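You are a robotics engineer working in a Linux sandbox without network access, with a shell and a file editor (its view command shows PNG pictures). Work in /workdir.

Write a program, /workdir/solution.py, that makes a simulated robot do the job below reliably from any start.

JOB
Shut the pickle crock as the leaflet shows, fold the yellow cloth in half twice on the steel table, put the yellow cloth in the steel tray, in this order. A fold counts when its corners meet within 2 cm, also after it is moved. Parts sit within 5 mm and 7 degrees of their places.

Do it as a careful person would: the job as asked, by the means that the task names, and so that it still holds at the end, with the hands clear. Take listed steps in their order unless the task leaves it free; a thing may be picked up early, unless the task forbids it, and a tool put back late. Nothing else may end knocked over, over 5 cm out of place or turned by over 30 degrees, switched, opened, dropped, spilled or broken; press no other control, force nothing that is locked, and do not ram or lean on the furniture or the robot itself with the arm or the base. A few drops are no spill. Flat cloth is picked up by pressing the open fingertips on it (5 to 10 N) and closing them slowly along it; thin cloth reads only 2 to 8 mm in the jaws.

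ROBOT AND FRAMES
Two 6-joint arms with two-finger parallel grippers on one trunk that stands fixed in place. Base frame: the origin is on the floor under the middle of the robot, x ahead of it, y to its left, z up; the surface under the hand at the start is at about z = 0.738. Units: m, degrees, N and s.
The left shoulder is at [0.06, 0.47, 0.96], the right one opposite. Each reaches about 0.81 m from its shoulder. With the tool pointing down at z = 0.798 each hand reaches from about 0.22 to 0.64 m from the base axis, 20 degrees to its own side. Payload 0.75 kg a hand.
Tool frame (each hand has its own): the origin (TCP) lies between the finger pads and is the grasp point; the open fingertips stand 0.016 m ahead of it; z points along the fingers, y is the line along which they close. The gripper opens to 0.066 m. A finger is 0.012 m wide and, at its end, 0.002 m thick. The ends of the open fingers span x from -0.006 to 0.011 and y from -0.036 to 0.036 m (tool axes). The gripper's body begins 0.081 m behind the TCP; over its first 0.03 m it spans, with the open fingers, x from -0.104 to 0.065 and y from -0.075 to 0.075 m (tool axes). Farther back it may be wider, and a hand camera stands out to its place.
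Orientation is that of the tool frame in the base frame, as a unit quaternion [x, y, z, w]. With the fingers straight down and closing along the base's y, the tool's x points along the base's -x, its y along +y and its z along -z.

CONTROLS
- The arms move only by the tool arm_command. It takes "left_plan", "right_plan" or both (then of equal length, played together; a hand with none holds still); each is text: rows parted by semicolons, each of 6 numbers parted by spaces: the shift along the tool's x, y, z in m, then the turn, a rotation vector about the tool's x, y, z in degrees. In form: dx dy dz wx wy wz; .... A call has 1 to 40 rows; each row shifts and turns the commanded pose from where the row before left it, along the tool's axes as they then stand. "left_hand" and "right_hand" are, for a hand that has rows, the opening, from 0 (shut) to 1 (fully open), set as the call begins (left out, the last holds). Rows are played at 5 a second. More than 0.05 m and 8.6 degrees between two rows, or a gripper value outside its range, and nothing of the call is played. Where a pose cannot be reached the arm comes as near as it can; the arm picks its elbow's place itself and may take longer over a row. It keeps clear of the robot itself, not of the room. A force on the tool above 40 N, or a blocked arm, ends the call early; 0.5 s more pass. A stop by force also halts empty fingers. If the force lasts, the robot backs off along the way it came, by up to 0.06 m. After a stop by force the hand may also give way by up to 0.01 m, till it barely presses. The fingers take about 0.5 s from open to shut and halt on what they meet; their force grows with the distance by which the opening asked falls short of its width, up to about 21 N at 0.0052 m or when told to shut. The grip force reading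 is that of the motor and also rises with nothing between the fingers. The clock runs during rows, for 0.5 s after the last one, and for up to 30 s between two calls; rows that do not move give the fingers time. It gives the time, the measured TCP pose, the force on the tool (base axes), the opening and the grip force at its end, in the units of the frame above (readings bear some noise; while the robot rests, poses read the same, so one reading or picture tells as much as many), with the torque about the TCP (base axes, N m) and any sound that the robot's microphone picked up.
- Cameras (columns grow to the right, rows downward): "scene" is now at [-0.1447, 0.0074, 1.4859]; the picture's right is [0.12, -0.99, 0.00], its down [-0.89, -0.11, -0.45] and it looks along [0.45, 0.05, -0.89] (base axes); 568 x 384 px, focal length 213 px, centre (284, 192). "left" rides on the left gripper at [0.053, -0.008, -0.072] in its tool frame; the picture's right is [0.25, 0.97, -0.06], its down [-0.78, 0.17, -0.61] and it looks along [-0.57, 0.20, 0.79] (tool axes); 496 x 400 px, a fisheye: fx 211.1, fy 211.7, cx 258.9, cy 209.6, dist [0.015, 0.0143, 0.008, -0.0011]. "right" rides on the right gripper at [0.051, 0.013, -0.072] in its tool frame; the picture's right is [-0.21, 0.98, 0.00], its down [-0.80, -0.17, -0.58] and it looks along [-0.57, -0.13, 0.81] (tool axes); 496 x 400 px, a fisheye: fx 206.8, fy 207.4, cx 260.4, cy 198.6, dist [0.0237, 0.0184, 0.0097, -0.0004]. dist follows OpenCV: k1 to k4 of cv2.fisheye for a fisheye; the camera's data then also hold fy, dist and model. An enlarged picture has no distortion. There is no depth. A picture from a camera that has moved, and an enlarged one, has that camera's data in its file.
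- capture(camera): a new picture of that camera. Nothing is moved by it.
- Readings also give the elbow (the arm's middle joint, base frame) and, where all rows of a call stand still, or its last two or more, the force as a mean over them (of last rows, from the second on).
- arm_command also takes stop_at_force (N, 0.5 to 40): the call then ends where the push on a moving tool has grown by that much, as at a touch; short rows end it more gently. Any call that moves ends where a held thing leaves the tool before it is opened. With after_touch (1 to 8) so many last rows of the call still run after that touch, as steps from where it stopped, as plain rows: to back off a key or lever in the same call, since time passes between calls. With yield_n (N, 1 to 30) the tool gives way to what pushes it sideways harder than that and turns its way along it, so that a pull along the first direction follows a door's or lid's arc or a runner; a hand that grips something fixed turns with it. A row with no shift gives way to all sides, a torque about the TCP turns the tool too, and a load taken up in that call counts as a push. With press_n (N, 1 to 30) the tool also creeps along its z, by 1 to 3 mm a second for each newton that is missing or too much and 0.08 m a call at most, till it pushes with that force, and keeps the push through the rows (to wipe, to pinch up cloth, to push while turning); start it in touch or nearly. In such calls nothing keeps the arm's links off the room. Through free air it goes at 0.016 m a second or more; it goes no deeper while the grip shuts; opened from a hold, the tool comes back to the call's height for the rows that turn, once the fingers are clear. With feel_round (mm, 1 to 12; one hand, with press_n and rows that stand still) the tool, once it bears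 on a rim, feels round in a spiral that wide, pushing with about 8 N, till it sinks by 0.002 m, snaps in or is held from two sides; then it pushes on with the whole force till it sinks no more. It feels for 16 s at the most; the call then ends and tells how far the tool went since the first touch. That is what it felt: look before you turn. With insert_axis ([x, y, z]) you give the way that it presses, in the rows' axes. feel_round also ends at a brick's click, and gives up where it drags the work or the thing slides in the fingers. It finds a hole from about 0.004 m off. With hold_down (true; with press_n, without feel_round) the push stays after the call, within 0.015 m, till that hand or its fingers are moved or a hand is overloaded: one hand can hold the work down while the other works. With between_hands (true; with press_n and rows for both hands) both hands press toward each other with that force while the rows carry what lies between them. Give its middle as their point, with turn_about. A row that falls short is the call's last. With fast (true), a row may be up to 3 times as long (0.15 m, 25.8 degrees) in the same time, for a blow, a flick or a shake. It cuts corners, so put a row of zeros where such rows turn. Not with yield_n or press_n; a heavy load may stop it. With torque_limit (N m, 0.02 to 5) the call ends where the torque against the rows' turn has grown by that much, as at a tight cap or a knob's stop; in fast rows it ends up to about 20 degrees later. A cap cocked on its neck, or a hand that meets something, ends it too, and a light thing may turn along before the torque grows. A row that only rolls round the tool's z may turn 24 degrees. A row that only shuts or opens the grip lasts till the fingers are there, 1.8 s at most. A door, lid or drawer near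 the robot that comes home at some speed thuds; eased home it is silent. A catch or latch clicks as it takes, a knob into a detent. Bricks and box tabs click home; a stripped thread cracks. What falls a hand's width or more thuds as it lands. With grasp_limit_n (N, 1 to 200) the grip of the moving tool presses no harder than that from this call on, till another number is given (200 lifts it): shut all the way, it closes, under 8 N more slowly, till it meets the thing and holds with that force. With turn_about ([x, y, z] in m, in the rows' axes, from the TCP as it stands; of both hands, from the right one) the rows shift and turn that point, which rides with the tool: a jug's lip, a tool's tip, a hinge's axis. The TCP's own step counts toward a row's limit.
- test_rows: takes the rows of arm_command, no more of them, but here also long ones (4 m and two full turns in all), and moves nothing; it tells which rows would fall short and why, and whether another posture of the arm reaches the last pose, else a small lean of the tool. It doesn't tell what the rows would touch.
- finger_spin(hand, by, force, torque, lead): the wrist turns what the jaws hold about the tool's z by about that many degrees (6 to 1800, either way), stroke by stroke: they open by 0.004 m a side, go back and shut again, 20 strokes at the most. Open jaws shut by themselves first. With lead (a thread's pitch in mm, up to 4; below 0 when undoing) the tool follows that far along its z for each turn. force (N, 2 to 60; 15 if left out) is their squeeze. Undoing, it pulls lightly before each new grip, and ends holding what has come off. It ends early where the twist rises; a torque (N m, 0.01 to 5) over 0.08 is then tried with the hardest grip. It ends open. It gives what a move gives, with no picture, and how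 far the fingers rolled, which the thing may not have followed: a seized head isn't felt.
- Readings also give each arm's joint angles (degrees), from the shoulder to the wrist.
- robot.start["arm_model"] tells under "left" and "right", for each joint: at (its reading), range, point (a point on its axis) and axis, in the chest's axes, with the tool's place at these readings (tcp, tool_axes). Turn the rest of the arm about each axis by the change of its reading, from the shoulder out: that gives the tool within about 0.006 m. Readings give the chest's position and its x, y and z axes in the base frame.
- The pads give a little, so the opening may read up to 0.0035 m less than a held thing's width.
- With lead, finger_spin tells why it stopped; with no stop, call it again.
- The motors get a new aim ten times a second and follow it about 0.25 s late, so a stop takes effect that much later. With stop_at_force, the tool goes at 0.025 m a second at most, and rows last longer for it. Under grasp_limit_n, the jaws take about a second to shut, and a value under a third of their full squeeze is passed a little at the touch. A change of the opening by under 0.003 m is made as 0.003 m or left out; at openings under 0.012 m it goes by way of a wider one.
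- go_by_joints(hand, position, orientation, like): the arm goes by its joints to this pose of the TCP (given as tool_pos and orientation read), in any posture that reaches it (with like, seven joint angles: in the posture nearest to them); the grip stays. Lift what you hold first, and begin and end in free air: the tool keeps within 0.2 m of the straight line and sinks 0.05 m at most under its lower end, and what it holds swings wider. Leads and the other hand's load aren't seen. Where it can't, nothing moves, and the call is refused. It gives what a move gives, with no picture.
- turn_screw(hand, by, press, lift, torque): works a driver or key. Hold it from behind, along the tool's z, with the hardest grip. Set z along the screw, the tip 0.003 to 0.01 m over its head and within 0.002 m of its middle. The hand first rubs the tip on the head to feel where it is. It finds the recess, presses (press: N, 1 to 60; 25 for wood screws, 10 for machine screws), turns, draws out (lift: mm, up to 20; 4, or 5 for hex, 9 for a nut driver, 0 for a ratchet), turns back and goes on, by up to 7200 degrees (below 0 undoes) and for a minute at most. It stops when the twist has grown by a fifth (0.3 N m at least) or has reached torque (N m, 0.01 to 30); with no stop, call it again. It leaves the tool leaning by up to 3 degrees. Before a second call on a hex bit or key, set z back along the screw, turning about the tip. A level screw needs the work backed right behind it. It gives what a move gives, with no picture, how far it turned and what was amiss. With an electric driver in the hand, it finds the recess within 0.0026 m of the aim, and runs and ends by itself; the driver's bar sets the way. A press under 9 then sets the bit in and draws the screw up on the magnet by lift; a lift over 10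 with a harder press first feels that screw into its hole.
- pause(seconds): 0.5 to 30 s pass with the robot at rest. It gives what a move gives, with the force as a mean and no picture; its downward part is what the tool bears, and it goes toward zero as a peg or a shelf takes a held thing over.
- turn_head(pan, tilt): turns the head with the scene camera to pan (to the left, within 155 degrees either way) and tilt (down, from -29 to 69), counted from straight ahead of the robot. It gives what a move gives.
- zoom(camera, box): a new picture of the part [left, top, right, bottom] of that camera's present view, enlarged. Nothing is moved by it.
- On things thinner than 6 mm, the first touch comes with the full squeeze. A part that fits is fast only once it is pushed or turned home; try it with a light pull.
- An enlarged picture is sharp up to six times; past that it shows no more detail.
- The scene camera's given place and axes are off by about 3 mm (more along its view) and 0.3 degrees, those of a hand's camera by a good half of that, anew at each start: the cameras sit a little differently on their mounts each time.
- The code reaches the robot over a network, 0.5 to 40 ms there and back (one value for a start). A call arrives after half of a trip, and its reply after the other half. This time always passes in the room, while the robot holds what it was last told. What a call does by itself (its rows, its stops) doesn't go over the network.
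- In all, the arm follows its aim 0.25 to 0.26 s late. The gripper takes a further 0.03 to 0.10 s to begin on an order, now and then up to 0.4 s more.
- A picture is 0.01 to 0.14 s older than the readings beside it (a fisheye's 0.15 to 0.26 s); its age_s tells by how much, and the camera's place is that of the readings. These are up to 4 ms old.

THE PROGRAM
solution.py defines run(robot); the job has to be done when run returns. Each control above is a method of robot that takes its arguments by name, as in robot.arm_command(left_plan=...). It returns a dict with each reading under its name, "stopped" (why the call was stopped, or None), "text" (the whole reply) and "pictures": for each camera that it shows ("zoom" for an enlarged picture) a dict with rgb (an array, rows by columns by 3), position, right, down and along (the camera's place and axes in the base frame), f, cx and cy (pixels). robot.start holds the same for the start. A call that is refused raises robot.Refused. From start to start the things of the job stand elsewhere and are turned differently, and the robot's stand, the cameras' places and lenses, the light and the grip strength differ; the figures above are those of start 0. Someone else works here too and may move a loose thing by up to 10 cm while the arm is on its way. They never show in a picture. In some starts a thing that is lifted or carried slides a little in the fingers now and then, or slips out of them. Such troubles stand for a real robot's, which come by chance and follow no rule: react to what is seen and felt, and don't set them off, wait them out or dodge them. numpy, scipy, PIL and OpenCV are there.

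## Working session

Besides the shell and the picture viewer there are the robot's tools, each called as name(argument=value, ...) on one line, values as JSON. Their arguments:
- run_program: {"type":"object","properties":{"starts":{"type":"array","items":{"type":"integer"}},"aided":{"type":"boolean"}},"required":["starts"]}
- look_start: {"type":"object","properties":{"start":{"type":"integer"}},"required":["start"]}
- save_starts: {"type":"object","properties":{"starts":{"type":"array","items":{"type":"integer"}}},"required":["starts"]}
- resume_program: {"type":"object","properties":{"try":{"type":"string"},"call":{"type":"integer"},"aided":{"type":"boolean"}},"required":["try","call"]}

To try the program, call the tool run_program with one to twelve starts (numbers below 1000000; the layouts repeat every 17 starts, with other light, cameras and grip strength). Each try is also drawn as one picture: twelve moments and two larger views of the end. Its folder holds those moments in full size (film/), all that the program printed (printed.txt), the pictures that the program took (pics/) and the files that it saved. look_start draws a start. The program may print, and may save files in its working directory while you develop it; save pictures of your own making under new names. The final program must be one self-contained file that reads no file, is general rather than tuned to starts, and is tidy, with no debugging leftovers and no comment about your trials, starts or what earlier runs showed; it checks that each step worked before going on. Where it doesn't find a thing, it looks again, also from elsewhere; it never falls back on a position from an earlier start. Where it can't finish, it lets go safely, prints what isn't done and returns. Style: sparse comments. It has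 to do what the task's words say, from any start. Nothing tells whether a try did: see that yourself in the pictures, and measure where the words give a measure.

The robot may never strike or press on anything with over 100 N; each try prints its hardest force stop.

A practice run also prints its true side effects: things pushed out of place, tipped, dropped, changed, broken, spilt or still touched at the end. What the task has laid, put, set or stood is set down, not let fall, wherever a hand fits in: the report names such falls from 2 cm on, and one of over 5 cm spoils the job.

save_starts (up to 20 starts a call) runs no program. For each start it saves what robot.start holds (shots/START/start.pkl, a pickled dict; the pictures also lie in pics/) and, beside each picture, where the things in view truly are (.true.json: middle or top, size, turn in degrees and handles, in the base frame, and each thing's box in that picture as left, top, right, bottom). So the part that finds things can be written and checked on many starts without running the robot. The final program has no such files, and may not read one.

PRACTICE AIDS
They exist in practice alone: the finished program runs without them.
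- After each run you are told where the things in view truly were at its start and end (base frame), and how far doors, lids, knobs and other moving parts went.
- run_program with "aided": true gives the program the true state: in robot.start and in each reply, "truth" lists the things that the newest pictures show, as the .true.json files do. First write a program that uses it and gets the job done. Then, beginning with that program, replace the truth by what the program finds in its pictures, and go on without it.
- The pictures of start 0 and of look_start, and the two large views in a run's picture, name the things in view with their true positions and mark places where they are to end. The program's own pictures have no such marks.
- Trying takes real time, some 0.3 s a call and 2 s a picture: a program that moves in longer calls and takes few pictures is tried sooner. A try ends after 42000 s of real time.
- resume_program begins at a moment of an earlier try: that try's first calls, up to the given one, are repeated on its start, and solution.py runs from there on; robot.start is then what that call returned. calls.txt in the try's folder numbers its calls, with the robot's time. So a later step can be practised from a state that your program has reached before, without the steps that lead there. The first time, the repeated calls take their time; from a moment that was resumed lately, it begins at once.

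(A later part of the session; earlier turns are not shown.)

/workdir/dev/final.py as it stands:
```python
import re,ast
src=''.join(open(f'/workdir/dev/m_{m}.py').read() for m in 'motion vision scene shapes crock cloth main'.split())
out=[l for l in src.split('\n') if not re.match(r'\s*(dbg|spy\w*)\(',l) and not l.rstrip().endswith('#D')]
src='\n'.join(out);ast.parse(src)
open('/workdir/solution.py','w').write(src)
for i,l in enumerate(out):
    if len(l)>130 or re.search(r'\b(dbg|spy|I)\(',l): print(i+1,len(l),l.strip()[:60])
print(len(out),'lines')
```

```bash
cd /workdir/dev; cat m_cloth.py m_main.py
```

```text
# ---------------------------------------------------------------- the cloth

FLAT, STRIP, PACKET = np.array([(0.297, 0.397), (0.152, 0.397), (0.2, 0.155)])
LEAST_PLEAT, SINGLE_PLEAT, NEAT_PLEAT = 0.0012, 0.00225, 0.0056
HEM, FOLD_RADIUS = 0.04, 0.017
HAND_SPACING, SIDE_LEAN, FULL_LEAN = 0.1, 0.46, 0.55
UNROLLING = ((0.016, 0.007, 0.002, 0.15), (0.028, 0.013, 0.003, 0.15), (0.04, 0.019, 0.004, 0.15), (0.04, 0.024, 0.005, 0.18),
             (0.04, 0.03, 0.005, 0.2), (0.04, 0.03, 0.012, 0.2), (0.04, 0.03, 0.055, 0.2))


def by_tips(tip, rot):
    """The pose that puts the fingertips' lower corners at `tip`."""
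    return tip - rot.apply([0.0025 - np.clip(0.05 * rot.apply([1, 0, 0])[2], -0.0045, 0.0045), 0, TIP]), rot


def tips_of(arm):
    return 2 * arm.pos - by_tips(arm.pos, arm.rot)[0]


def least_lean(arm, tips, yaw):
    for lean in np.linspace(0, FULL_LEAN, 11):
        if all(arm.reaches(*by_tips(tip, attitude(yaw, lean)), 0.02) for tip in tips):
            break
    return attitude(yaw, lean)


def abreast(arms, tip, ahead, roll=0.0, spacing=HAND_SPACING):
    """Both hands side by side with their jaws along `ahead`, the left one at `tip`."""
    right = np.cross(ahead, UP)
    return {arm: by_tips(tip + (arm.side < 0) * spacing * right,
                         Rot.from_rotvec(roll * right) * attitude(heading(ahead) + arm.side * np.pi / 2, -SIDE_LEAN))
            for arm in arms}


class Outline:
    """The cloth from above. Its corners run near right, far right, far left, near left."""

    def __init__(self, corners, rim):
        self.corners, self.rim, self.centre = corners, rim, corners.mean(0)
        along, across = [-0.5, 0.5, 0.5, -0.5] @ corners, [-0.5, -0.5, 0.5, 0.5] @ corners
        self.size = np.array([length(along), length(across)])
        self.yaw = heading(along + np.cross(across, UP))
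        self.ahead, self.aside = direction(self.yaw), direction(self.yaw + np.pi / 2)
        self.gaps = length(rim - corners[:, None]).min(1)

    @classmethod
    def around(cls, rim):
        yaw = wrap(np.radians(cv2.minAreaRect(rim[:, :2].astype(np.float32))[2]), np.pi / 2)
        axes = Rot.from_euler("z", yaw).as_matrix()
        low, high = np.percentile(rim @ axes, [3, 97], axis=0)
        return cls(box_corners(axes @ (low + high) / 2, yaw, high - low), rim)

    def side(self, arm):
        return self.corners[[3, 2] if arm.side > 0 else [0, 1]]

    def matches(self, size, size_within, corners_within):
        return abs(self.size - size).max() < size_within and self.gaps.max() < corners_within


def find_corners(view, corners, edges, reaches=(10, 6, 3)):
    def shifted(x):
        return corners + np.c_[x.reshape(-1, 2), np.zeros(len(corners))]

    zeros = np.zeros(2 * len(corners))
    return shifted(fit_edges([view], lambda x, _: [(*edge, "yellow") for edge in edges(shifted(x))], zeros, zeros + 0.01, reaches)[0])


def end_edges(corners):
    """The edge between two corners, given counter-clockwise, and the first bit of either side."""
    along, steps = corners[1] - corners[0], np.linspace(0.1, 1, 20)[:, None]
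    out = np.cross(unit(along), UP)
    for corner, sign in zip(corners, (1, -1)):
        yield corner + sign * steps * along / 2, 0 * steps + unit(along)
        yield corner - 0.04 * steps * out, 0 * steps + sign * out


class Cloth:
    def __init__(self, bench):
        self.bench, self.body, self.eyes, self.arms = bench, bench.body, bench.eyes, bench.body.arms
        self.holding, self.turned_back = [], np.zeros(3)
        self.folds = self.misses = self.doubles = 0

    def view(self):
        self.bench.park()
        return self.eyes.zoom(self.bench.seek(self.bench.cloth_rim).mean(0), 0.32)

    def outline(self, view):
        rim = self.bench.cloth_rim(view, 0.002 + 0.002 * self.folds)
        outline = Outline(find_corners(view, Outline.around(rim).corners, lambda corners: [polygon_edge(corners)]), rim)
        dbg('look', I(outline.centre[:2]), I(outline.size), round(np.degrees(outline.yaw), 1), I(outline.gaps))
        return outline

    def find_end(self, view, end):
        """The left corner at the cloth's near (-1) or far (1) end, and the way the cloth runs there."""
        rim = self.bench.cloth_rim(view, 0.003)
        corners = Outline.around(rim[end * rim[:, 0] > max(end * rim[:, 0]) - 0.08]).corners
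        right, left = find_corners(view, corners[[1, 2] if end > 0 else [3, 0]], end_edges)[::end]
        return left, np.cross(unit(left - right), UP)

    def edge_miss(self, view, arm, point, out):
        """How far beyond `point` that arm's camera sees the cloth's edge."""
        steps, along = np.arange(-0.032, 0.032, 0.0005), np.cross(out, UP)
        beside_fingers = np.outer(np.linspace(0, 0.015, 9), along) * (along @ arm.rot.apply([1, 0, 0]))
        profile = np.median(sample(view.yellow, view.pixel(point + steps[:, None, None] * out + beside_fingers)), axis=1)
        fall = -ndi.gaussian_filter1d(profile, 2, order=1)
        return steps[fall.argmax()] * out if fall.max() > 0.04 else None

    def sight(self, arm, edges, needed=False):
        """The shift between these edges, each a point and the way out, and where that arm's camera sees them."""
        view = self.eyes.zoom(np.mean([point for point, _ in edges], 0), 0.06, arm)
        seen = [miss for miss in (self.edge_miss(view, arm, *edge) for edge in edges) if miss is not None]
        dbg('seen', I(sum(seen, np.zeros(3)))[:2], len(seen)) if not needed else 0
        if needed and len(seen) < len(edges):
            raise Setback("the cloth's edge is not where it was")
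        return sum(seen, np.zeros(3))

    def hover(self, goals, opening, edges):
        """Brings the hands close over their goals, lined up by their own cameras with the cloth's `edges`."""
        self.body.move({arm: [(at_height(pos + [-0.04, 0.08 * arm.side, 0], self.bench.table + 0.2), rot),
                              (pos + [0, 0.02 * arm.side, 0.1], rot), (pos + 0.05 * UP, rot)]
                        for arm, (pos, rot) in goals.items()}, 0.2, opening=opening)
        goals = {arm: (pos + 0.016 * UP - 0.003 * direction(arm.bearing(pos)), rot) for arm, (pos, rot) in goals.items()}
        self.body.settle(goals, 0.0013, 1 if edges else 5)
        if edges:
            for arm in goals:
                arm.trim(-np.clip(self.sight(arm, edges[arm], needed=True), -0.009, 0.009))
            dbg('trim', *[I(arm.errors - arm.calibration)[14:16] for arm in goals])
            self.body.settle(goals)

    def press(self, goals, opening, force, edges=None):
        self.hover(goals, opening, edges)
        self.bear_down(goals, opening, force)

    def bear_down(self, goals, opening, force):
        """Sets the fingertips down and rolls each hand until both of them bear alike."""
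        free, rolls = {arm: (min(arm.push, 3), arm.torque / 2) for arm in goals}, {}
        for _ in range(24):
            rows = {}
            for arm, (pos, rot) in goals.items():
                push, gap, tilt = arm.push - free[arm][0], arm.pos[2] - pos[2], (rot * arm.rot.inv()).as_rotvec()
                if push > 5 and gap > 0.012 or length(tilt) > 0.15:
                    raise Setback("something is in the hand's way")
                give = length(level(pos - arm.shoulder)) ** 2 / JOINT_STIFFNESS * (UP + 0.7 * direction(arm.bearing(pos)))
                step = max(gap, 0.004) * UP if push < 1 else (force - push) * give
                if arm in rolls or push > force - 1 and length(tilt[:2]) < 0.02:
                    axis = unit(np.cross(rot.apply([0, 1, 0]), UP))
                    twist = (arm.torque - free[arm][1]) @ axis
                    roll = rolls.setdefault(arm, np.copysign(0.007, twist) * (opening > 0.01))
                    if roll * twist < 0 or abs(tilt @ axis) > 0.11:
                        rolls[arm] = -roll / 2 if abs(twist) > 0.25 * push * opening and abs(roll) > 0.003 else 0
                    if not rolls[arm]:
                        continue
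                    step, tilt = 0, rolls[arm] * axis
                rows[arm] = [(arm.aim[0] - step * k, Rot.from_rotvec(tilt * k) * arm.aim[1]) for k in (0.3, 0.7, 1, 1, 1)]
            if not rows:
                break
            self.body.send(rows)
        dbg('press', _, *[f'z{(arm.pos - pos)[2] * 1000:.0f} r{(arm.rot * rot.inv()).as_rotvec() @ unit(np.cross(rot.apply([0, 1, 0]), UP)) * 100:.0f}' for arm, (pos, rot) in goals.items()]) if opening > .01 else 0

    def pinch(self, goals, opening, force, edges=None, toward=(0, 0, 0)):
        """Gathers a pleat, `toward` a finger that stays put if that is given, and lifts it clear of the table."""
        self.press(goals, opening, force, edges)
        self.holding = list(goals)
        widths = np.linspace(opening, 0, int(opening / 0.005))
        self.body.stroke(goals, widths, np.outer(JOINT_PLAY + (opening - widths) / 2, toward))
        for _ in range(2):
            self.body.send({arm: [(arm.reading[0] + up * UP, arm.aim[1]) for up in (0, 0.006, 0.012, 0.015, 0.015)] for arm in goals},
                           still=True)
        dbg('pinch', np.array([arm.width for arm in goals]) * 1000, I([arm.pos[2] - goals[arm][0][2] for arm in goals]))
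        if min(arm.width for arm in goals) < LEAST_PLEAT:
            raise Setback("the fingers have missed the cloth")

    def let_go(self, arms, opening):
        self.holding = []
        self.body.grip(arms, opening, 4)
        self.body.move({arm: [(arm.pos + 0.03 * UP, arm.rot), (arm.pos + [0, 0.015 * arm.side, 0.07], arm.rot)] for arm in arms}, 0.08)

    def unroll(self, arms, ahead):
        """Lets go of an edge that was carried over, so that the trailing fingers brush its hem open."""
        self.holding, aims = [], {arm: arm.aim for arm in arms}
        for opening, on, up, roll in UNROLLING:
            turn = Rot.from_rotvec(roll * np.cross(ahead, UP))
            self.body.play({arm: [(pos + on * ahead + up * UP, turn * rot)] for arm, (pos, rot) in aims.items()}, 0.08,
                           opening=opening, still=True)

    def set_down(self):
        """Lays down whatever the fingers hold, drawing it out toward the middle of the table."""
        arms = self.holding
        if arms:
            tips = np.mean([tips_of(arm) for arm in arms], 0)
            drop = max(tips[2] - self.bench.table - 0.015, 0)
            step = np.array([np.sign(0.42 - tips[0]) * np.clip(2 * drop - 0.12, 0, abs(0.42 - tips[0]) + 0.08), 0, -drop])
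            self.body.send({arm: [(arm.aim[0] + k * step, arm.aim[1]) for k in np.linspace(0, 1, 20)] for arm in arms}, still=True)
            self.let_go(arms, 0.045)

    def hang_and_lay(self, goals, yaw, slack):
        """Lifts the cloth until it hangs free, takes out the `slack` between the hands and draws it out on the table."""
        middle, edge, drop = np.mean([pos for pos, _ in goals.values()], 0), self.bench.near_edge, FLAT[0] / 2 - 0.014
        start = max(edge, 0.25)
        end = min(start + drop + 0.08, edge + 0.345, 0.6)

        def poses(share, x, height):
            spin, centre = Rot.from_euler("z", -share * yaw), np.array([x, middle[1], middle[2] + height])
            for pitch in np.linspace(0, 0.6, 7):
                found = {arm: (centre + spin.apply(pos - middle) + [0, share * arm.side * slack / 2, 0],
                               Rot.from_euler("y", -pitch) * spin * rot) for arm, (pos, rot) in goals.items()}
                if all(arm.reaches(*pose, 0.02) for arm, pose in found.items()):
                    break
            return found

        def follow(*stations, **options):
            self.body.move({arm: [poses(*station)[arm] for station in stations] for arm in goals}, **options)

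        follow((0, middle[0], drop), (0, middle[0] + min(start - middle[0], 0) / 4, drop + 0.05), (1, start, drop + 0.05),
               speed=0.1, rest=4)
        spy('hang', I(slack))
        follow((1, start, drop + 0.012), (1, end - 0.95 * drop + 0.02, drop - 0.018), speed=0.08)
        follow((1, end - 0.025, 0.028), (1, end, 0.01), speed=0.08, rest=2)

    def spread_jaws(self, goals, ahead):
        """The rear finger of each hand pins the cloth while the front one strokes along it."""
        self.press(goals, 0.004, 6)
        self.body.stroke(goals, np.linspace(0.016, FULL_OPENING, 5), np.outer(np.linspace(0.009, 0.036, 5), ahead), 1)
        self.let_go(goals, FULL_OPENING)

    def along_diagonal(self, corner, out, behind):
        """The arm on that corner's side, and an attitude with its jaws along `out` that reaches `behind` the corner."""
        arm = min(self.arms, key=lambda arm: length(corner + 0.1 * out - arm.shoulder))
        easiest = arm.bearing(corner) - 0.3 * arm.side
        yaw = easiest + wrap(heading(out) + np.pi / 2 - easiest, np.pi)
        return arm, least_lean(arm, [corner - behind * out + 0.1 * UP, corner + 0.05 * UP], yaw)

    def smooth_corner(self, corner, out):
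        arm, rot = self.along_diagonal(corner, out, 0.06)
        pos, rot = by_tips(corner - 0.057 * out, Rot.from_rotvec(0.04 * np.cross(out, UP)) * rot)
        if arm.reaches(pos + 0.035 * out + 0.03 * UP, rot):
            self.spread_jaws({arm: (pos, rot)}, out)

    def turn_back(self, view, corner):
        """Takes a turned-over corner by a pleat too small for the layer under it, and carries it back to its place."""
        rim = level(self.bench.cloth_rim(view, FOLD_RADIUS) - corner)
        fold = rim[length(rim) < 1.15 * length(rim).min()]
        out = np.linalg.svd(fold - fold.mean(0))[2][1]
        out *= -np.sign(fold.mean(0) @ out)
        opening = min(0.027 + 0.0035 * self.misses, 0.042)
        inset = 0.015 + opening / 2 + 0.012 * (self.doubles % 4)
        behind = -2 * fold.mean(0) @ out - FOLD_RADIUS - inset
        tip, span = at_height(corner - behind * out, self.bench.table), behind - min(inset, 0.04) - 0.005
        dbg('flap', I(tip - inset * out)[:2], I(min(_G['x'].corners(), key=lambda c: length(c - tip)))[:2])
        arm, rot = self.along_diagonal(corner, out, behind)
        self.misses += 1
        self.pinch({arm: by_tips(tip, rot)}, opening, 6.5)
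        poses = [by_tips(tip + share * span * out + up * UP, Rot.from_rotvec(0.1 * share * np.cross(out, UP)) * rot)
                 for share, up in ((0.2, 0.035), (0.45, 0.05), (0.75, 0.045), (1, 0.018))]
        dragged = arm.width > SINGLE_PLEAT
        if not dragged:
            self.body.move({arm: poses[:1]}, 0.08, 2)
            now = self.bench.cloth_rim(self.eyes.zoom(corner + rim.mean(0), 0.32), FOLD_RADIUS) - corner
            dbg('dragged', I(min(now @ out) - min(rim @ out)))
            dragged = min(now @ out) - min(rim @ out) > 0.013
        if dragged:
            self.misses, self.doubles = max(self.misses - 2, 0), self.doubles + 1
            raise Setback("the fingers have taken both layers")
        self.body.move({arm: poses[1:]}, 0.08, 2)
        self.unroll([arm], out)
        self.turned_back, self.misses = out, 0
        outline = self.outline(self.view())
        spy('flat')
        k = length(outline.corners - corner).argmin()
        if 0.01 < outline.gaps[k] < 0.045:
            self.smooth_corner(outline.corners[k], out)
            spy('flat')

    def fold_first(self, flat):
        """Lifts the cloth by its middle line, so that the halves hang together."""
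        goals = {}
        for arm in self.arms:
            near, far = flat.side(arm)
            # A side that was turned back lies in wrinkles, so its middle is measured from its smooth end.
            slack = (FLAT[0] - length(far - near)) * (self.turned_back[1] * arm.side > 0) * np.sign(self.turned_back[0])
            tip = (near + far) / 2 - 0.028 * arm.side * flat.aside + (slack / 2 + 0.0026) * flat.ahead
            goals[arm] = by_tips(tip, least_lean(arm, [tip, tip + 0.1 * UP], flat.yaw - arm.side * np.pi / 2))
        self.pinch(goals, 0.042, 11)
        self.hang_and_lay(goals, flat.yaw, max(FLAT[1] - flat.size[1] - 0.006, 0))
        self.let_go(goals, 0.03)
        self.folds, self.misses = 1, 0

    def turn_strip(self, strip, near):
        """Slides the strip with a fingertip of each hand until it runs straight ahead from `near`."""
        yaw = strip.yaw + np.pi / 2 * strip.size.argmax()
        spread, turn = 0.1 * direction(yaw) + 0.035 * direction(yaw + np.pi / 2), -1.03 * yaw

        def pose(arm, share, centre):
            spin = Rot.from_euler("z", share * turn)
            tip = centre + spin.apply(arm.side * spread * (1 + 0.02 * share) - 0.02 * direction(yaw))
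            lean = np.clip(2 * (length(level(tip - arm.shoulder)) - 0.32), 0.2, FULL_LEAN)
            return by_tips(tip, Rot.from_rotvec(lean * direction(arm.bearing(tip) - np.pi / 2)) * spin
                           * attitude(-0.5 * arm.side - turn / 2))

        end = np.array([near + strip.size.max() / 2, -0.01, strip.centre[2]])
        while end[1] < 0.07 and not self.body.left.reaches(*pose(self.body.left, 1, end), 0.03):
            end[1] += 0.005
        if yaw < 0.8:
            end[1] = np.clip(strip.centre[1], end[1], end[1] + 0.03)
        turned = end - [0.06 * (yaw > 0.8), 0, 0]
        goals = {arm: pose(arm, 0, strip.centre) for arm in self.arms}
        self.press(goals, 0.004, 7)
        shares = np.linspace(0, 1, 13)[1:]
        self.body.drag({arm: [pose(arm, share, strip.centre + share * (turned - strip.centre)) for share in shares] + [pose(arm, 1, end)]
                        for arm in goals})
        self.let_go(goals, 0.004)

    def carry(self, tip, ahead, *stations, speed=0.08, rest=2, **options):
        """Takes both hands abreast through stations of (way ahead of `tip`, height over the table, roll)."""
        poses = [abreast(self.arms, at_height(tip + on * ahead, self.bench.table + up), ahead, roll, HAND_SPACING + 0.005)
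                 for on, up, roll in stations]
        self.body.move({arm: [pose[arm] for pose in poses] for arm in self.arms}, speed, rest, **options)

    def take_near_end(self, corner, ahead, rim):
        """Pushes both layers of the strip's near end up into a pleat; gives the left hand's distance from the corner."""
        right = np.cross(ahead, UP)
        notch = min((rim[(rim - corner) @ ahead < 0.003] - corner) @ right, default=0)
        inset = np.clip(notch + 0.014, 0.024, 0.03) + 0.004 * (self.misses % 2)
        tip = at_height(corner + inset * right + (HEM / 2 - 0.001) * ahead, self.bench.table)
        self.misses += 1
        edges = {self.body.left: [(corner + inset * right, -ahead), (corner + 0.015 * ahead, -right)],
                 self.body.right: [(corner + (inset + HAND_SPACING) * right, -ahead)]}
        spy('corners', [corner])
        self.pinch(abreast(self.arms, tip, ahead, 0.035), HEM + 0.009, 12, edges, ahead)
        if self.body.left.width > NEAT_PLEAT and self.misses < 3:
            raise Setback("the cloth has bunched in the fingers")
        self.carry(tip, ahead, (0.033, 0.055, 0))
        spy2('lifted')
        rim = self.bench.cloth_rim(self.eyes.zoom(tip + 0.05 * ahead, 0.2))
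        if min((rim - tips_of(self.body.left)) @ ahead) < -0.012:
            raise Setback("the lower layer is not in the fingers")
        return inset

    def fold_second(self, inset):
        """Draws the strip within reach by the end that the hands hold, and lays that end on the far one."""
        left = self.body.left
        self.body.right.trim([0.006, left.calibration[15] - left.errors[15], 0])
        left.trim()
        far = np.array([max(self.bench.near_edge + 0.01, 0.32) + PACKET[0], (2 * tips_of(left)[1] + HAND_SPACING / 2) / 3, self.bench.table])
        self.carry(far, direction(0), (-0.26, 0.12, 0), (-0.255, 0.19, 0))
        corner, out = self.find_end(self.eyes.zoom(far, 0.25), 1)
        right, ahead = np.cross(out, UP), direction(0.6 * heading(out))
        tip = corner + (inset - 0.008) * right - (HEM - 0.004) * ahead
        spy('corners', [corner])
        self.carry(tip, ahead, (-0.15, 0.155, 0), (-0.11, 0.123, 0))
        tip = tip + self.sight(left, [(corner - 0.02 * out, -right)])
        self.carry(tip, ahead, (-0.08, 0.1, 0), (-0.022, 0.05, 0), (-0.01, 0.033, 0.05))
        tip = tip + self.sight(left, [(corner + 0.035 * right, out)])
        self.carry(tip, ahead, (0, 0.018, 0.1))
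        self.eyes.zoom(corner, 0.06, left) #D
        spy2('over')
        self.unroll(self.arms, ahead)
        self.folds = 2
        spy2('swept')
        self.smooth_end()

    def smooth_end(self):
        """Strokes the pinched end flat, first with both hands abreast and then toward the free corners."""
        corner, ahead = self.find_end(self.view(), 1)
        ahead = direction(np.clip(heading(ahead), -0.08, 0.08))
        tip = corner + 0.022 * np.cross(ahead, UP) - 0.06 * ahead
        ends = abreast(self.arms, tip + 0.035 * ahead + 0.03 * UP, ahead, 0.06)
        arms = [arm for arm in self.arms if arm.reaches(*ends[arm])]
        if arms:
            self.spread_jaws(abreast(arms, tip, ahead, 0.06), ahead)
        spy_miss('iron', len(arms))
        corner, ahead = self.find_end(self.view(), 1)
        self.smooth_corner(corner, direction(heading(ahead) + np.pi / 4))

    def fold(self):
        """Does the step that the cloth's outline calls for, until it lies folded twice."""
        self.set_down()
        near = max(self.bench.near_edge + 0.042, 0.276)
        for _ in range(8):
            view = self.view()
            outline = self.outline(view)
            spy('state', self.folds)
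            if self.folds == 2 and outline.matches(PACKET, 0.045, 0.05):
                return
            if self.folds == 0 and outline.matches(FLAT, 0.04, 0.08):
                self.fold_first(outline)
            elif self.folds == 0 and outline.matches(FLAT, 0.07, 0.2) and outline.gaps.max() > 0.05:
                self.turn_back(view, outline.corners[outline.gaps.argmax()])
            elif self.folds == 1 and outline.matches(STRIP, 0.04, 0.05):
                self.turn_strip(outline, near)
            elif self.folds == 1 and outline.matches(STRIP[::-1], 0.08, 0.08):
                corner, ahead = self.find_end(view, -1)
                dbg('end', I(corner[0] - near), I(corner[0] + STRIP[0] * ahead[1] - near))
                if corner[0] + min(STRIP[0] * ahead[1], 0) > near - 0.023:
                    self.fold_second(self.take_near_end(corner, ahead, outline.rim))
                else:
                    self.turn_strip(outline, near)
            else:
                break
        raise Setback("the cloth does not lie as it should")

    def slide_packet(self, packet, place, yaw):
        """Slides the folded cloth under the right hand's fingertips."""
        arm, start = self.body.right, at_height(packet.centre - 0.03 * packet.aside, self.bench.table + 0.004)
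        end = at_height(place - 0.03 * direction(yaw + np.pi / 2), start[2])
        rot = least_lean(arm, [start + 0.05 * UP, end], packet.yaw)
        self.press({arm: by_tips(start, rot)}, FULL_OPENING, 7)
        self.body.drag({arm: [by_tips(end, Rot.from_euler("z", yaw - packet.yaw) * rot)]})
        self.let_go([arm], FULL_OPENING)

    def draw_into_tray(self, packet, tray, yaw, shown):
        """Takes the folded cloth by its closed side and draws it over the tray's rim."""
        arm = self.body.right
        tip = at_height(packet.side(arm).mean(0) + (FULL_OPENING / 2 - 0.003) * packet.aside, self.bench.table + 0.004)
        rot = least_lean(arm, [tip, tip + 0.03 * packet.aside + 0.05 * UP], packet.yaw)
        self.pinch({arm: by_tips(tip, Rot.from_rotvec(0.06 * packet.ahead) * rot)}, FULL_OPENING, 14,
                   {arm: [(packet.side(arm).mean(0), -packet.aside)]})
        spy('grasp')
        tray, yaw, share = self.bench.fit_tray(tray, yaw)
        if share < 0.42 * shown:
            raise Setback("the steel tray has been moved")
        aside = direction(yaw + np.pi / 2)
        rot = least_lean(arm, [tray + 0.19 * aside], yaw)
        stations = (0.19, 0.012), (0.16, 0.06), (0.06, 0.057), (0, 0.038), (-0.044, 0.025)
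        poses = [by_tips(tray + 0.008 * direction(yaw) + min(out, (tips_of(arm) - tray) @ aside) * aside + up * UP, rot)
                 for out, up in stations]
        self.body.move({arm: poses}, 0.06, rest=2)
        dbg('lag', I(arm.pos - poses[-1][0]))
        self.body.shift({arm: min(tray[2] + 0.014 - tips_of(arm)[2], 0) * UP}, rest=1)
        self.let_go([arm], 0.04)

    def put_in_tray(self):
        self.set_down()
        for turn in range(5):
            view = self.view()
            tray, yaw, shown = self.bench.seek(self.bench.find_tray)
            beyond = outside(self.bench.cloth_rim(view, TRAY[2]), tray, yaw, TRAY)
            dbg('out', I(beyond.max()), round(shown, 2))
            if beyond.max() < 0.02:
                return
            packet, beside = self.outline(view), tray + 0.215 * direction(yaw + np.pi / 2)
            astray = abs((packet.centre - beside) @ direction(yaw)) > 0.02 or abs(packet.yaw - yaw) > 0.08
            if astray and turn < 2 and beyond.min() > 0:
                self.slide_packet(packet, beside, yaw)
            else:
                spy_miss('slid', I(packet.centre - beside)[:2], round(np.degrees(packet.yaw - yaw)))
                self.draw_into_tray(packet, tray, yaw, shown)
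        raise Setback("the cloth does not lie in the tray")


# ---------------------------------------------------------------- the job

def run(robot):
    troubles = Setback, robot.Refused
    undone = ["shut the pickle crock", "fold the yellow cloth", "put the yellow cloth in the steel tray"]
    bench = Bench(robot)
    tidying = [bench.park]
    try:
        bench.survey()
        crock, cloth = Crock(bench), Cloth(bench)
        for step, tries, let_go in ((crock.shut, 1, crock.empty_hand), (cloth.fold, 12, cloth.set_down),
                                    (cloth.put_in_tray, 3, cloth.set_down)):
            tidying = [let_go, bench.park]
            persist(step, tries)
            undone.pop(0)
    except troubles as trouble:
        print(f"Stopped: {trouble}. Not done: {', '.join(undone)}.")
        for step in tidying:
            try:
                step()
            except troubles as trouble:
                print(f"The hands may not be clear: {trouble}.")
```

```bash
cd /workdir/dev; cat m_crock.py m_scene.py
```

```text
# ---------------------------------------------------------------- shutting the crock

PAD = np.array([0.002, 0.0, 0.008])
UPRIGHT_REACH = 0.56
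MOST_LEAN_IN_CROCK = 0.3
FINGER_DEPTH = 0.006
SEATS = ((DISC, -0.045), (RING, -0.039), (RING, -0.022), (LID, -0.007))


class Crock:
    """Puts the parts in as the leaflet shows. `held` is the part in the hand, in the tool's frame."""

    def __init__(self, bench):
        self.bench, self.body, self.eyes = bench, bench.body, bench.eyes
        self.arm = self.body.left if bench.board[1] > 0 else self.body.right
        self.clear_height = bench.board[2] + 0.18
        self.places = {shape: [] for shape in (CROCK, DISC, RING, LID)}
        self.held = self.home = None
        self.seated, self.misses = [], []

    def lean_for(self, point):
        return np.arcsin(np.clip((length(level(point - self.arm.shoulder)) - UPRIGHT_REACH) / HAND_LENGTH, 0, 0.53))

    def above(self, point, z):
        pos, rot = at_height(point, z), attitude(self.arm.bearing(point), self.lean_for(point))
        return self.arm.within_reach(pos, rot), rot

    def travel(self, pos, rot, **options):
        """Goes over everything on the table to a pose."""
        arm = self.arm
        path = [(arm.within_reach(at_height(p, max(p[2], self.clear_height)), r), r) for p, r in ((arm.pos, arm.rot), (pos, rot))]
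        self.body.move({arm: path + [(pos, rot)]}, 0.12 if self.held else 0.2, rest=2, **options)

    def views(self):
        self.bench.park([self.arm])
        yield self.eyes.zoom(self.bench.board + [0.03, 0, 0], 0.3)
        for offset in product((0.22, 0.06, -0.1), (-0.07, 0.07), [0]):
            point = self.bench.board + offset
            self.travel(*self.above(point, self.clear_height + 0.05))
            yield self.eyes.zoom(point, 0.15, self.arm)

    def find(self, wanted):
        """Notes where all things lie, from one viewpoint after another until the wanted one shows."""
        for view in self.views():
            for shape in self.places:
                found = spot(view, shape, self.bench.board + [0.05, 0, 0], (0.3, 0.22), self.bench.warmth(view))
                found = [p for p in found if sum(length(p - miss) < 0.004 for miss in self.misses) < 2]
                for crock in self.places[CROCK] if shape is not CROCK else ():
                    mouth = crock + CROCK.height * UP
                    found = [p for p in found if length(view.point(view.pixel(p + 0.008 * UP), mouth[2]) - mouth) > 0.046]
                if found or shape is not CROCK or shape is wanted:
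                    self.places[shape] = found[:2 if shape is RING and len(self.seated) < 2 else 1]
            dbg('find', wanted.name[-4:], *[I(p[:2]) for p in self.places[wanted]])
            if self.places[wanted] and self.places[CROCK]:
                return min(self.places[wanted], key=lambda p: length(p - self.arm.shoulder))
        self.misses = []
        raise Setback(f"the {wanted.name} is not in sight")

    def measure(self, shape, place):
        """Fits the thing near `place` in the hand camera's picture."""
        view = self.eyes.zoom(place + shape.edges[0][0][0][1] * UP, shape.radius + 0.045, self.arm)
        found = spot(view, shape, place, (0.02, 0.02), self.bench.warmth(view))
        if found:
            guess = Thing(shape, min(found, key=lambda p: length(p - place)), UP)
            astride = -0.004 < self.bench.off_board(guess.foot) < shape.radius + 0.002
            thing, share = max((fit_thing(view, guess, (0.01, 0.003, 0.08 if astride else 0.003), reach)
                                for reach in (0.005, 0.01)), key=lambda fit: fit[1])
            spy_thing('measure', thing, share)
            if share > 0.3:
                return thing
        self.misses.append(place)
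        raise Setback(f"the {shape.name} is not where it was")

    def gaps(self, pos, rot, skip=None):
        """The room between a hand at this pose and the table, the board and each thing but the one at `skip`."""
        if not (self.arm.reaches(pos, rot) and self.arm.reaches(pos + 0.05 * UP, rot)):
            return np.zeros(1)
        points, bench = pos + rot.apply(HAND_POINTS), self.bench
        gaps = [points[:, 2] - bench.table + 0.006, np.maximum(bench.off_board(points), points[:, 2] - bench.board[2] + 0.008)]
        gaps += [np.maximum(length(level(points - place)) - shape.radius, points[:, 2] - place[2] - shape.height)
                 for shape, places in self.places.items() for place in places
                 if skip is None or length(level(place - skip)) > 0.04]
        return np.min(gaps, axis=1)

    def plan_grasp(self, thing):
        """The pose that reaches the part with most room, and leans least from what the crock will need."""
        need, best = self.lean_for(self.places[CROCK][0]), (np.inf, None)
        for turn, lean in product(np.radians(np.arange(-135, 136, 15)), need + np.radians(np.arange(-20, 50, 4))):
            rot = swing(UP, thing.axis) * attitude(self.arm.bearing(thing.foot) + turn, lean)
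            pos = thing.at(thing.shape.grip_height + 0.002 * abs(lean)) - rot.apply(PAD)
            gaps = self.gaps(pos, rot, thing.foot)
            cost = 0.1 * abs(turn) + abs(lean - need) + 0.3 * (lean < need - 0.01) + 60 * np.maximum(0.018 - gaps, 0)[2:].sum()
            if gaps.min() > 0.005 and cost < best[0]:
                best = cost, (pos, rot)
        return best[1]

    def pick(self, shape, place):
        arm = self.arm
        self.travel(*self.above(place, self.clear_height - 0.04), opening=FULL_OPENING)
        thing = self.measure(shape, place)
        grasp = self.plan_grasp(thing)
        if not grasp:
            self.make_way(thing)
            raise Setback(f"the hand cannot get at the {shape.name}")
        pos, rot = grasp
        self.travel(pos + 0.045 * UP, rot)
        first, thing = thing, self.measure(shape, thing.foot)
        if length(level(thing.foot - first.foot)) > 0.012:
            raise Setback(f"the {shape.name} has moved")
        pos = pos + thing.foot - first.foot
        self.body.settle({arm: (pos + 0.004 * UP, rot)})
        self.body.shift({arm: min(pos[2] - arm.pos[2], 0) * UP}, rest=1)
        spy_grasp(thing, arm.pos - pos)
        self.body.grip([arm], shape.grip_width + 0.008, 2)
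        self.body.grip([arm], 0, 4)
        self.check_grip(shape)
        self.hold(Thing(shape, thing.foot, first.axis))
        self.body.move({arm: [(pos + 0.05 * UP, rot)]}, 0.06)

    def hold(self, thing):
        back = self.arm.rot.inv()
        self.held = Thing(thing.shape, back.apply(thing.foot - self.arm.pos), back.apply(thing.axis))

    def check_grip(self, shape):
        if abs(self.arm.width - shape.grip_width) > 0.004:
            raise Setback(f"the {shape.name} is not well in the fingers")

    def measure_held(self):
        arm, held = self.arm, self.held
        self.check_grip(held.shape)
        guess = Thing(held.shape, arm.pos + arm.rot.apply(held.foot), arm.rot.apply(held.axis))
        thing, share = fit_thing(self.eyes.zoom(guess.at(0.008), held.shape.radius + 0.016, arm), guess, (0.004, 0.004, 0.05), 0.008)
        spy_thing('held', thing, share, I(thing.foot - guess.foot), round(arm.width * 1000, 1))
        if share < 0.3:
            raise Setback(f"the {held.shape.name} has shifted in the fingers")
        self.hold(thing)

    def standing(self, foot, turn=0.0):
        """The pose at which the held part stands upright on `foot`, or as nearly as the hand can lean."""
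        rot = attitude(self.arm.bearing(foot) + turn)
        lean = swing(rot.apply(self.held.axis), UP).as_rotvec()
        rot = Rot.from_rotvec(unit(lean) * min(length(lean), 0.7)) * rot
        return foot - rot.apply(self.held.foot), rot

    def lower(self, foot, least, most, turn=0.0):
        """Takes the held part down from `foot` until something bears it; tells whether it got `least` far."""
        arm, (pos, rot) = self.arm, self.standing(foot, turn)
        self.body.settle({arm: (pos, rot)}, 0.0012, 6)
        spy_over(self.held, arm.pos - pos)
        free = arm.force
        for _ in range(int(most / 0.003) + 6):
            depth, felt = pos[2] - arm.pos[2], arm.force - free
            if felt[2] > (3 if depth > least else 9) or depth > most:
                break
            step = np.clip(level(felt) / 4000, -0.001, 0.001) - 0.0025 * UP if felt[2] > 1 else -0.004 * UP
            self.body.shift({arm: step}, 0.02, rest=2)
        dbg('lower', I(arm.pos - pos), I(least), arm.force - free)
        return pos[2] - arm.pos[2] > least

    def release(self, opening=FULL_OPENING):
        arm, self.held = self.arm, None
        self.body.grip([arm], opening, 4)
        out = 0.005 * direction(arm.bearing(arm.pos))
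        self.body.move({arm: [(arm.pos + out + up * UP, arm.rot) for up in (0.02, 0.07)]}, 0.06)

    def put_aside(self):
        """Stands the held part on the freest spot of the board."""
        radius = self.held.shape.radius
        spots = grid(self.bench.board, self.bench.board_yaw, 0.155 - radius, 0.1 - radius, 0.015).reshape(-1, 3)
        room = [length(level(spots - place)) - shape.radius - 0.04 * (shape is CROCK)
                for shape, places in self.places.items() for place in places]
        room.append(0.2 - abs(length(level(spots - self.arm.shoulder)) - 0.42))
        for foot, turn in product(spots[np.argsort(-np.min(room, axis=0))], (0, -0.7, 0.7, -1.4, 1.4)):
            if self.gaps(*self.standing(foot, turn)).min() > 0.007:
                self.travel(*self.standing(foot + 0.04 * UP, turn))
                self.lower(foot + 0.008 * UP, 0.0, 0.02, turn)
                self.release(0.06)
                return foot
        raise Setback("there is no free spot on the board")

    def make_way(self, thing):
        """Draws the crock nearer by its rim, if it bars the way to the thing."""
        arm, place = self.arm, self.places[CROCK][0]
        for way in np.outer((-0.03, -0.05, -0.07), direction(self.bench.board_yaw)):
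            self.places[CROCK] = [place + way]
            if self.plan_grasp(thing):
                break
        else:
            return
        self.travel(*self.above(place, self.clear_height))
        rot = attitude(arm.bearing(place), self.lean_for(place))
        crock = self.measure(CROCK, place)
        self.home = crock.foot if self.home is None else self.home
        rim = crock.at(CROCK.height - 0.008) + rot.apply([0, -0.044 * arm.side, 0])
        self.travel(rim + 0.045 * UP, rot, opening=0.026)
        self.body.settle({arm: (rim, rot)})
        self.body.grip([arm], 0, 4)
        if arm.width > 0.004:
            self.body.move({arm: [(rim + step, rot) for step in (0.045 * UP, way + 0.045 * UP, way + 0.012 * UP)]}, 0.03, rest=2)
        self.release(0.026)

    def see_shut(self, place):
        """Where the crock stands, provided that its mouth shows the lid's colour all over."""
        for view in self.views():
            warmth = self.bench.warmth(view)
            for guess in (place, *spot(view, SHUT_CROCK, place, (0.06, 0.06), warmth)):
                crock, share = fit_thing(view, Thing(SHUT_CROCK, guess, UP), (0.02, 0.0002, 0.001), 0.03)
                mouth = view.pixel(grid(crock.at(CROCK.height), 0, 0.03, 0.03, 0.003))
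                dbg('shut', I(crock.foot - place), share, np.mean(sample(warmth, mouth) > 0.3))
                if share > 0.6 and np.mean(sample(warmth, mouth) > 0.3) > 0.85:
                    return crock.foot
        raise Setback("the lid is not seen on the crock")

    def push_home(self, place):
        """Slides the crock back to where it stood with both fingertips, low on its side."""
        way = level(self.home - place)
        roll = np.copysign(0.25, heading(way) - self.arm.bearing(place))
        rot = Rot.from_rotvec(roll * unit(way)) * attitude(heading(way), 0.55)
        tips = place + 0.031 * UP - 0.052 * unit(way)
        self.travel(tips - 0.03 * unit(way), rot, opening=0.05)
        self.body.move({self.arm: [(tips + way, rot), (tips - 0.02 * unit(way), rot)]}, 0.03)
        return self.see_shut(self.home)

    def sight_crock(self):
        """Holds the part beside the crock's rim, where the hand camera sees both."""
        place = self.places[CROCK][0]
        out = place - self.arm.shoulder
        beside = self.arm.shoulder + Rot.from_euler("z", 0.11 * self.arm.side / length(level(out))).apply(out)
        self.travel(*self.standing(beside + (CROCK.height + 0.03) * UP))
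        self.measure_held()
        crock = self.measure(CROCK, place)
        self.places[CROCK] = [crock.foot]
        return crock

    def insert(self):
        """Lowers the held part into the crock; tells whether it got to the depth where it belongs."""
        shape, rim = self.held.shape, self.sight_crock().at(CROCK.height)
        seat = SEATS[len(self.seated)][1]
        if shape is RING:
            entry, most = level(self.seated[0]) / 2, FINGER_DEPTH + self.held.foot[2]
            least = min(-seat, most) - 0.005
        else:
            entry, most = 0.005 * UP, 0.015 - seat
            least = (0.0035 if shape is LID else 0.0) - seat
        if not self.lower(rim + entry, least, most):
            return False
        self.check_grip(shape)
        self.seated.append(self.arm.pos + self.arm.rot.apply(self.held.foot) - rim)
        self.release(0.053)
        return True

    def empty_hand(self):
        if self.held and self.arm.width > 0.004:
            self.find(CROCK)
            self.put_aside()
        elif self.arm.width < 0.05:
            self.release()

    def put_in(self, count):
        """Puts in the next part, unless that many are in."""
        self.empty_hand()
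        if len(self.seated) >= count:
            return
        shape = SEATS[count - 1][0]
        self.pick(shape, self.find(shape))
        if self.held.tilt > MOST_LEAN_IN_CROCK or not self.arm.reaches(*self.standing(self.places[CROCK][0] + 0.13 * UP)):
            self.find(CROCK)
            self.pick(shape, self.put_aside())
        if not any(self.insert() for _ in range(2)):
            raise Setback(f"the {shape.name} does not go in")

    def shut(self):
        for count in range(1, len(SEATS) + 1):
            persist(lambda: self.put_in(count), 7)
        place = self.see_shut(self.places[CROCK][0])
        for _ in range(3):
            if self.home is not None and length(level(place - self.home)) > 0.036:
                place = self.push_home(place)


# ---------------------------------------------------------------- the table

BOARD = (0.33, 0.21, 0.008)
TRAY = (0.275, 0.21, 0.022)
WORK_AREA = np.array([0.5, 0.0, 0.74])
HEAD_POSES = ((0, 52), (10, 47), (-10, 58))
CALIBRATION_POSES = (((0.35, 0.19, 1.02), -0.6, 0.0), ((0.34, 0.14, 0.93), -0.7, 0.0), ((0.47, 0.17, 0.92), -1.0, 0.4),
                     ((0.53, 0.21, 0.94), -1.6, 0.0), ((0.34, 0.33, 0.95), -0.5, 0.0))


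class Bench:
    """The robot at the table. Places are in the frame of the scene camera, to which both hands are calibrated."""

    def __init__(self, robot):
        self.body = Body(robot)
        self.eyes = Eyes(robot, self.body)
        self.head_poses = cycle(HEAD_POSES)

    def park(self, arms=None):
        """Takes the hands up and out of the scene camera's view."""
        for arm in self.body.arms:
            arm.trim()
        self.body.move({arm: [(at_height(arm.pos - 0.03 * unit(level(arm.pos - arm.shoulder)), max(arm.pos[2], 0.92)), arm.rot),
                              (np.array([0.32, 0.58 * arm.side, 1.03]), DOWN)] for arm in arms or self.body.arms},
                       speed=0.22, rest=1)

    def seek(self, find):
        """Gives `find` a picture of the table, from one head pose after another until it succeeds."""
        for _ in HEAD_POSES:
            try:
                return find(self.eyes.zoom(WORK_AREA, 0.68))
            except Setback as setback:
                trouble = setback
                self.look_anew()
        raise trouble

    def look_anew(self):
        self.park()
        self.eyes.turn_head(*next(self.head_poses))

    def survey(self):
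        def take_stock(wide):
            self.learn_colours(wide)
            self.find_board(wide)
            self.calibrate([(*polygon_edge(box_corners(self.board, self.board_yaw, BOARD)), "light"),
                            self.cloth_edge(self.eyes.zoom(self.cloth_rim(wide).mean(0), 0.3))])

        self.look_anew()
        self.seek(take_stock)

    def learn_colours(self, wide):
        pixels = wide.pixel(grid(WORK_AREA, 0, 0.25, 0.5, 0.01))
        self.bare_warm, self.bare_yellow = (np.percentile(sample(image, pixels), 33) for image in (wide.warm, wide.yellow))

    def coloured(self, view):
        return ndi.maximum_filter((view.warm > self.bare_warm + 0.3).astype(np.float32), 5)

    def find_board(self, wide):
        """The work board's size in the picture gives the table's height."""
        centre, yaw = find_rectangle(wide, WORK_AREA + BOARD[2] * UP, (0.45, 0.7), BOARD, True, self.coloured(wide))
        x, share = fit_edges([self.eyes.zoom(centre - [0.015, 0, 0], 0.29)],
                             lambda x, view: [(*polygon_edge(box_corners(x[:3], x[3], BOARD)), "light")],
                             [*centre, yaw], [0.02, 0.02, 0.01, 0.1])
        self.board, self.board_yaw, self.table = x[:3], x[3], x[2] - BOARD[2]
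        self.near_edge = max(x[0] + (x[1] - y) * np.tan(x[3]) for y in (-0.06, 0.1)) - BOARD[0] / 2 - 0.037
        if share < 0.4 or abs(self.table - WORK_AREA[2]) > 0.025:
            raise Setback("the work board is not in sight")

    def warmth(self, view):
        """How much warmer than the bare board and table each pixel looks; every camera has a cast of its own."""
        pixels = view.pixel(grid(self.board + 0.1 * direction(self.board_yaw), self.board_yaw, 0.28, 0.125, 0.005))
        bare = sample(view.warm, pixels)[view.shows(pixels) & (sample(view.dark, pixels) < 0.5)]
        return view.warm - (np.percentile(bare, 25) if bare.size else 0)

    def off_board(self, points):
        return outside(points, self.board, self.board_yaw, BOARD)

    def fit_tray(self, centre, yaw):
        """The tray's place and yaw, and the share of its rim that shows there."""
        rim = self.table + TRAY[2]
        x, share = fit_edges([self.eyes.zoom(at_height(centre, rim), 0.23)],
                             lambda x, view: [(*polygon_edge(box_corners(at_height(x, rim), x[2], TRAY)), "line")],
                             [*centre[:2], yaw], [0.03, 0.03, 0.1], (6, 4, 4))
        return at_height(x, self.table), x[2], share

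    def find_tray(self, wide):
        side = np.array([0.5, -np.sign(self.board[1]) * 0.3, self.table + TRAY[2]])
        centre, yaw, share = self.fit_tray(*find_rectangle(wide, side, (0.4, 0.4), TRAY, False, self.coloured(wide)))
        if share < 0.3:
            raise Setback("the steel tray is not in sight")
        return centre, yaw, share

    def cloth_mask(self, view):
        alike = (view.yellow > self.bare_yellow + 0.27) & (view.ruddy < 0.47) & (view.dark < 0.5)
        labels, count = ndi.label(ndi.binary_opening(alike, iterations=2))
        if not count:
            raise Setback("no yellow cloth is in sight")
        core = labels == 1 + np.bincount(labels.ravel(), (0.47 - view.ruddy).ravel())[1:].argmax()
        return ndi.binary_fill_holes(ndi.binary_dilation(core, iterations=3, mask=alike))

    def cloth_rim(self, view, height=0.002):
        contours = cv2.findContours(self.cloth_mask(view).astype(np.uint8), cv2.RETR_EXTERNAL, cv2.CHAIN_APPROX_NONE)[0]
        return view.point(max(contours, key=len)[:, 0], self.table + height)

    def cloth_edge(self, view):
        points = ndi.gaussian_filter1d(self.cloth_rim(view), 1.5, axis=0, mode="wrap")
        tangents = unit(np.roll(points, -3, 0) - np.roll(points, 3, 0))
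        hit, _, good = find_edges(view, points, tangents, "yellow", 3)
        return view.point(hit, points[0, 2])[good][::10], tangents[good][::10], "yellow"

    def calibrate(self, edges):
        """Finds each arm's errors from how its camera sees edges that the scene camera has placed."""
        arms, views = self.body.arms, []
        for pos, yaw, lean in CALIBRATION_POSES:
            self.body.move({arm: [(np.multiply(pos, [1, arm.side, 1]), attitude(yaw * arm.side, lean))] for arm in arms},
                           speed=0.22, rest=2, opening=FULL_OPENING)
            for arm in arms:
                view = self.eyes.capture(arm.name)
                view.arm, view.tool, view.basis = arm, arm.reading[0], arm.error_basis(*arm.reading)
                views.append(view)

        # The unknowns: fourteen for each arm, three for the scene camera's shift, one for its turn.
        mixing = {arm: np.zeros((17, 32)) for arm in arms}
        for k, arm in enumerate(arms):
            self.eyes.find_mount(arm, views[k::2])
            mixing[arm][:14, 14 * k:14 * k + 14] = arm.likely_errors()
            mixing[arm][14:, 28:] = 0.007 * np.c_[np.eye(3), np.cross(UP, arm.shoulder - WORK_AREA)]
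            mixing[arm][0, 31] = 0.007

        def model(x, view):
            view.correct(view.tool, view.basis @ mixing[view.arm] @ x)
            return edges

        def contrast(view, twist):
            view.correct(view.tool, twist)
            total = 0
            for points, tangents, kind in edges:
                at, normal = edge_normals(view, points, tangents)
                fall = sample(getattr(view, kind), at - 5 * normal) - sample(getattr(view, kind), at + 5 * normal)
                total += np.clip(fall, 0, 0.3)[(sample(view.dark, at + 5 * normal) < 0.5) & view.shows(at)].sum()
            return total

        x = np.zeros(32)
        twists = [np.r_[0, 0, 0, turn] for turn in product(np.radians(np.arange(-6, 6.1, 1.5)), repeat=3)]
        for first, second in zip(views[:2], views[2:4]):
            twist = max(twists, key=lambda t: contrast(first, t) + contrast(second, t))
            x[:28] += np.linalg.pinv(first.basis @ mixing[first.arm][:, :28]) @ twist
        for count, reaches in ((4, (12, 8, 5)), (len(views), (12, 8, 5, 3))):
            x, share = fit_edges(views[:count], model, np.zeros(32), np.ones(32), reaches, start=x)
        dbg('calib', round(share, 2), x[28:] * 7, round(length(x), 1))
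        if share < 0.25:
            raise Setback("the cameras do not agree on the table")
        for arm in arms:
            arm.calibration = mixing[arm] @ x
            arm.trim()
```

```bash
cd /workdir/dev; cat ed.py; cat mk; cat t36.py; cat d3; cat ids.py | head -30; python final.py
```

```text
class Ed:
    def __init__(s,f): s.f=f;s.s=open(f).read()
    def rep(s,a,b):
        assert a in s.s,a
        s.s=s.s.replace(a,b);return s.save()
    def sub(s,a,b,new):
        i=s.s.index(a);j=s.s.index(b,i) if b else len(s.s);s.s=s.s[:i]+new+s.s[j:];return s.save()
    def save(s): open(s.f,'w').write(s.s);return s
cd /workdir/dev; cat m_motion.py m_vision.py m_scene.py m_shapes.py m_crock.py m_cloth.py rec.py ids.py states.py x.py $@ > ../solution.py; python -m py_compile ../solution.py
 python lint.py
def main(x):
    k=Crock(x.B);k.shut();dbg('CROCK',x.r.last['clock'] if 'clock' in x.r.last else 0)
    c=x.c
    persist(c.fold,12);spy_miss('FOLD2')
    t=x.r.T['cloth tray']['top'];c.put_in_tray();T=x.r.T
    spy_miss('TRAY',I(np.subtract(T['yellow cloth']['centre'],T['cloth tray']['top']))[:2],I(length(np.subtract(t,T['cloth tray']['top']))))
#!/usr/bin/env python
import sys,re
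from lg import rundir
for s in sys.argv[2:]:
    out=[];seen=0
    for l in open(rundir(sys.argv[1]+'_start'+s)+'/dbg.txt'):
        n,tag,*r=re.sub(r'\[ +','[',l).replace(' ]',']').split();r=' '.join(r)
        if tag=='CROCK': out=[];continue
        if 'true' in r or tag in('find','measure','held','lower','slid','calib','look','press','hang','end','grasp','lag','shut') or 'held thing' in r: continue
        if tag=='state':
            if r[-1]=='1' and int(r.split()[0][1:])>500: out.append('strip '+r[r.index(']')+2:-2])
            continue
        if tag=='out' and int(r.split()[0])>200: continue
        if tag in('trim','flap'): seen=1
        if tag=='pinch' and not seen: continue
        if tag in('swept','ironed'): r=' '.join(re.findall(r'\[.*?\]',r)[2:])
        if tag=='over': k=re.findall(r'\[.*?\]|\S+',r);r=' '.join([k[2]]+k[6:])
        if tag=='lifted': r=' '.join(re.findall(r'\[.*?\]',r)[:2])
        out.append(('\n  '+n+' ' if tag in('over','FOLD2','TRAY','SETBACK','STOP') else '')+{'corners':'c'}.get(tag,tag)+' '+r)
    print('==',s,*out)

_IDS={(212.6, 211.1): 0, (218.8, 213.1): 1, (237.4, 204.5): 2, (285.2, 228.5): 3, (249.6, 200.6): 4, (219.1, 212.1): 5, (224.1, 206.2): 6, (217.5, 202.3): 7, (244.3, 221.4): 8, (272.9, 214.4): 9, (219.2, 219.7): 10, (247.1, 206.8): 11, (278.4, 215.3): 12, (256.5, 208.7): 13, (217.7, 211.1): 14, (244.4, 220.4): 15, (248.3, 233.8): 16, (264.7, 213.2): 17, (227.0, 223.7): 18, (229.2, 205.6): 19, (252.0, 224.1): 20, (264.2, 217.3): 21, (227.9, 215.3): 22, (245.1, 217.8): 23, (241.7, 221.4): 24, (274.9, 210.4): 25, (270.2, 208.3): 26, (271.3, 199.4): 27, (233.3, 207.8): 28, (283.9, 198.3): 29, (260.9, 216.6): 30, (252.9, 208.0): 31, (253.6, 218.1): 32, (269.5, 205.1): 33, (258.5, 222.8): 34, (239.4, 196.8): 35, (254.1, 204.1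): 36, (258.8, 214.3): 37, (278.2, 209.7): 38, (227.6, 211.6): 39, (257.2, 230.1): 40, (251.5, 202.4): 41, (253.8, 212.3): 42, (245.5, 211.4): 43, (223.5, 227.3): 44, (229.5, 202.7): 45, (286.0, 214.7): 46, (231.6, 202.1): 47, (276.2, 221.0): 48, (274.8, 203.5): 49, (281.8, 215.5): 50, (215.9, 218.7): 51, (263.3, 196.7): 52, (215.1, 212.0): 53, (248.8, 208.9): 54, (285.0, 220.9): 55, (292.4, 209.7): 56, (286.3, 210.0): 57, (225.2, 212.4): 58, (284.0, 213.8): 59, (275.8, 207.9): 60, (271.1, 210.9): 61, (227.8, 217.7): 62, (236.7, 205.9): 63, (291.7, 206.3): 64, (262.4, 214.6): 65, (221.5, 224.6): 66, (246.9, 194.7): 67, (224.2, 217.0): 68, (240.5, 215.7): 69, (277.2, 224.4): 70, (219.6, 208.2): 71, (216.4, 203.4): 72, (288.1, 209.2): 73, (222.2, 214.9): 74, (230.0, 193.6): 75, (274.0, 215.9): 76}
def _sid(robot):
    p=robot.start["pictures"]; return _IDS.get((p["scene"]["f"],p["left"]["f"]),0)
821 133 thing, share = fit_thing(self.eyes.zoom(guess.at(0.008), hel
1030 134 return shifted(fit_edges([view], lambda x, _: [(*edge, "yell
1128 134 self.body.send({arm: [(arm.reading[0] + up * UP, arm.aim[1])
1136 135 self.body.move({arm: [(arm.pos + 0.03 * UP, arm.rot), (arm.p
1153 131 self.body.send({arm: [(arm.aim[0] + k * step, arm.aim[1]) fo
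1264 137 self.body.drag({arm: [pose(arm, share, strip.centre + share 
1297 141 far = np.array([max(self.bench.near_edge + 0.01, 0.32) + PAC
1415 lines
```

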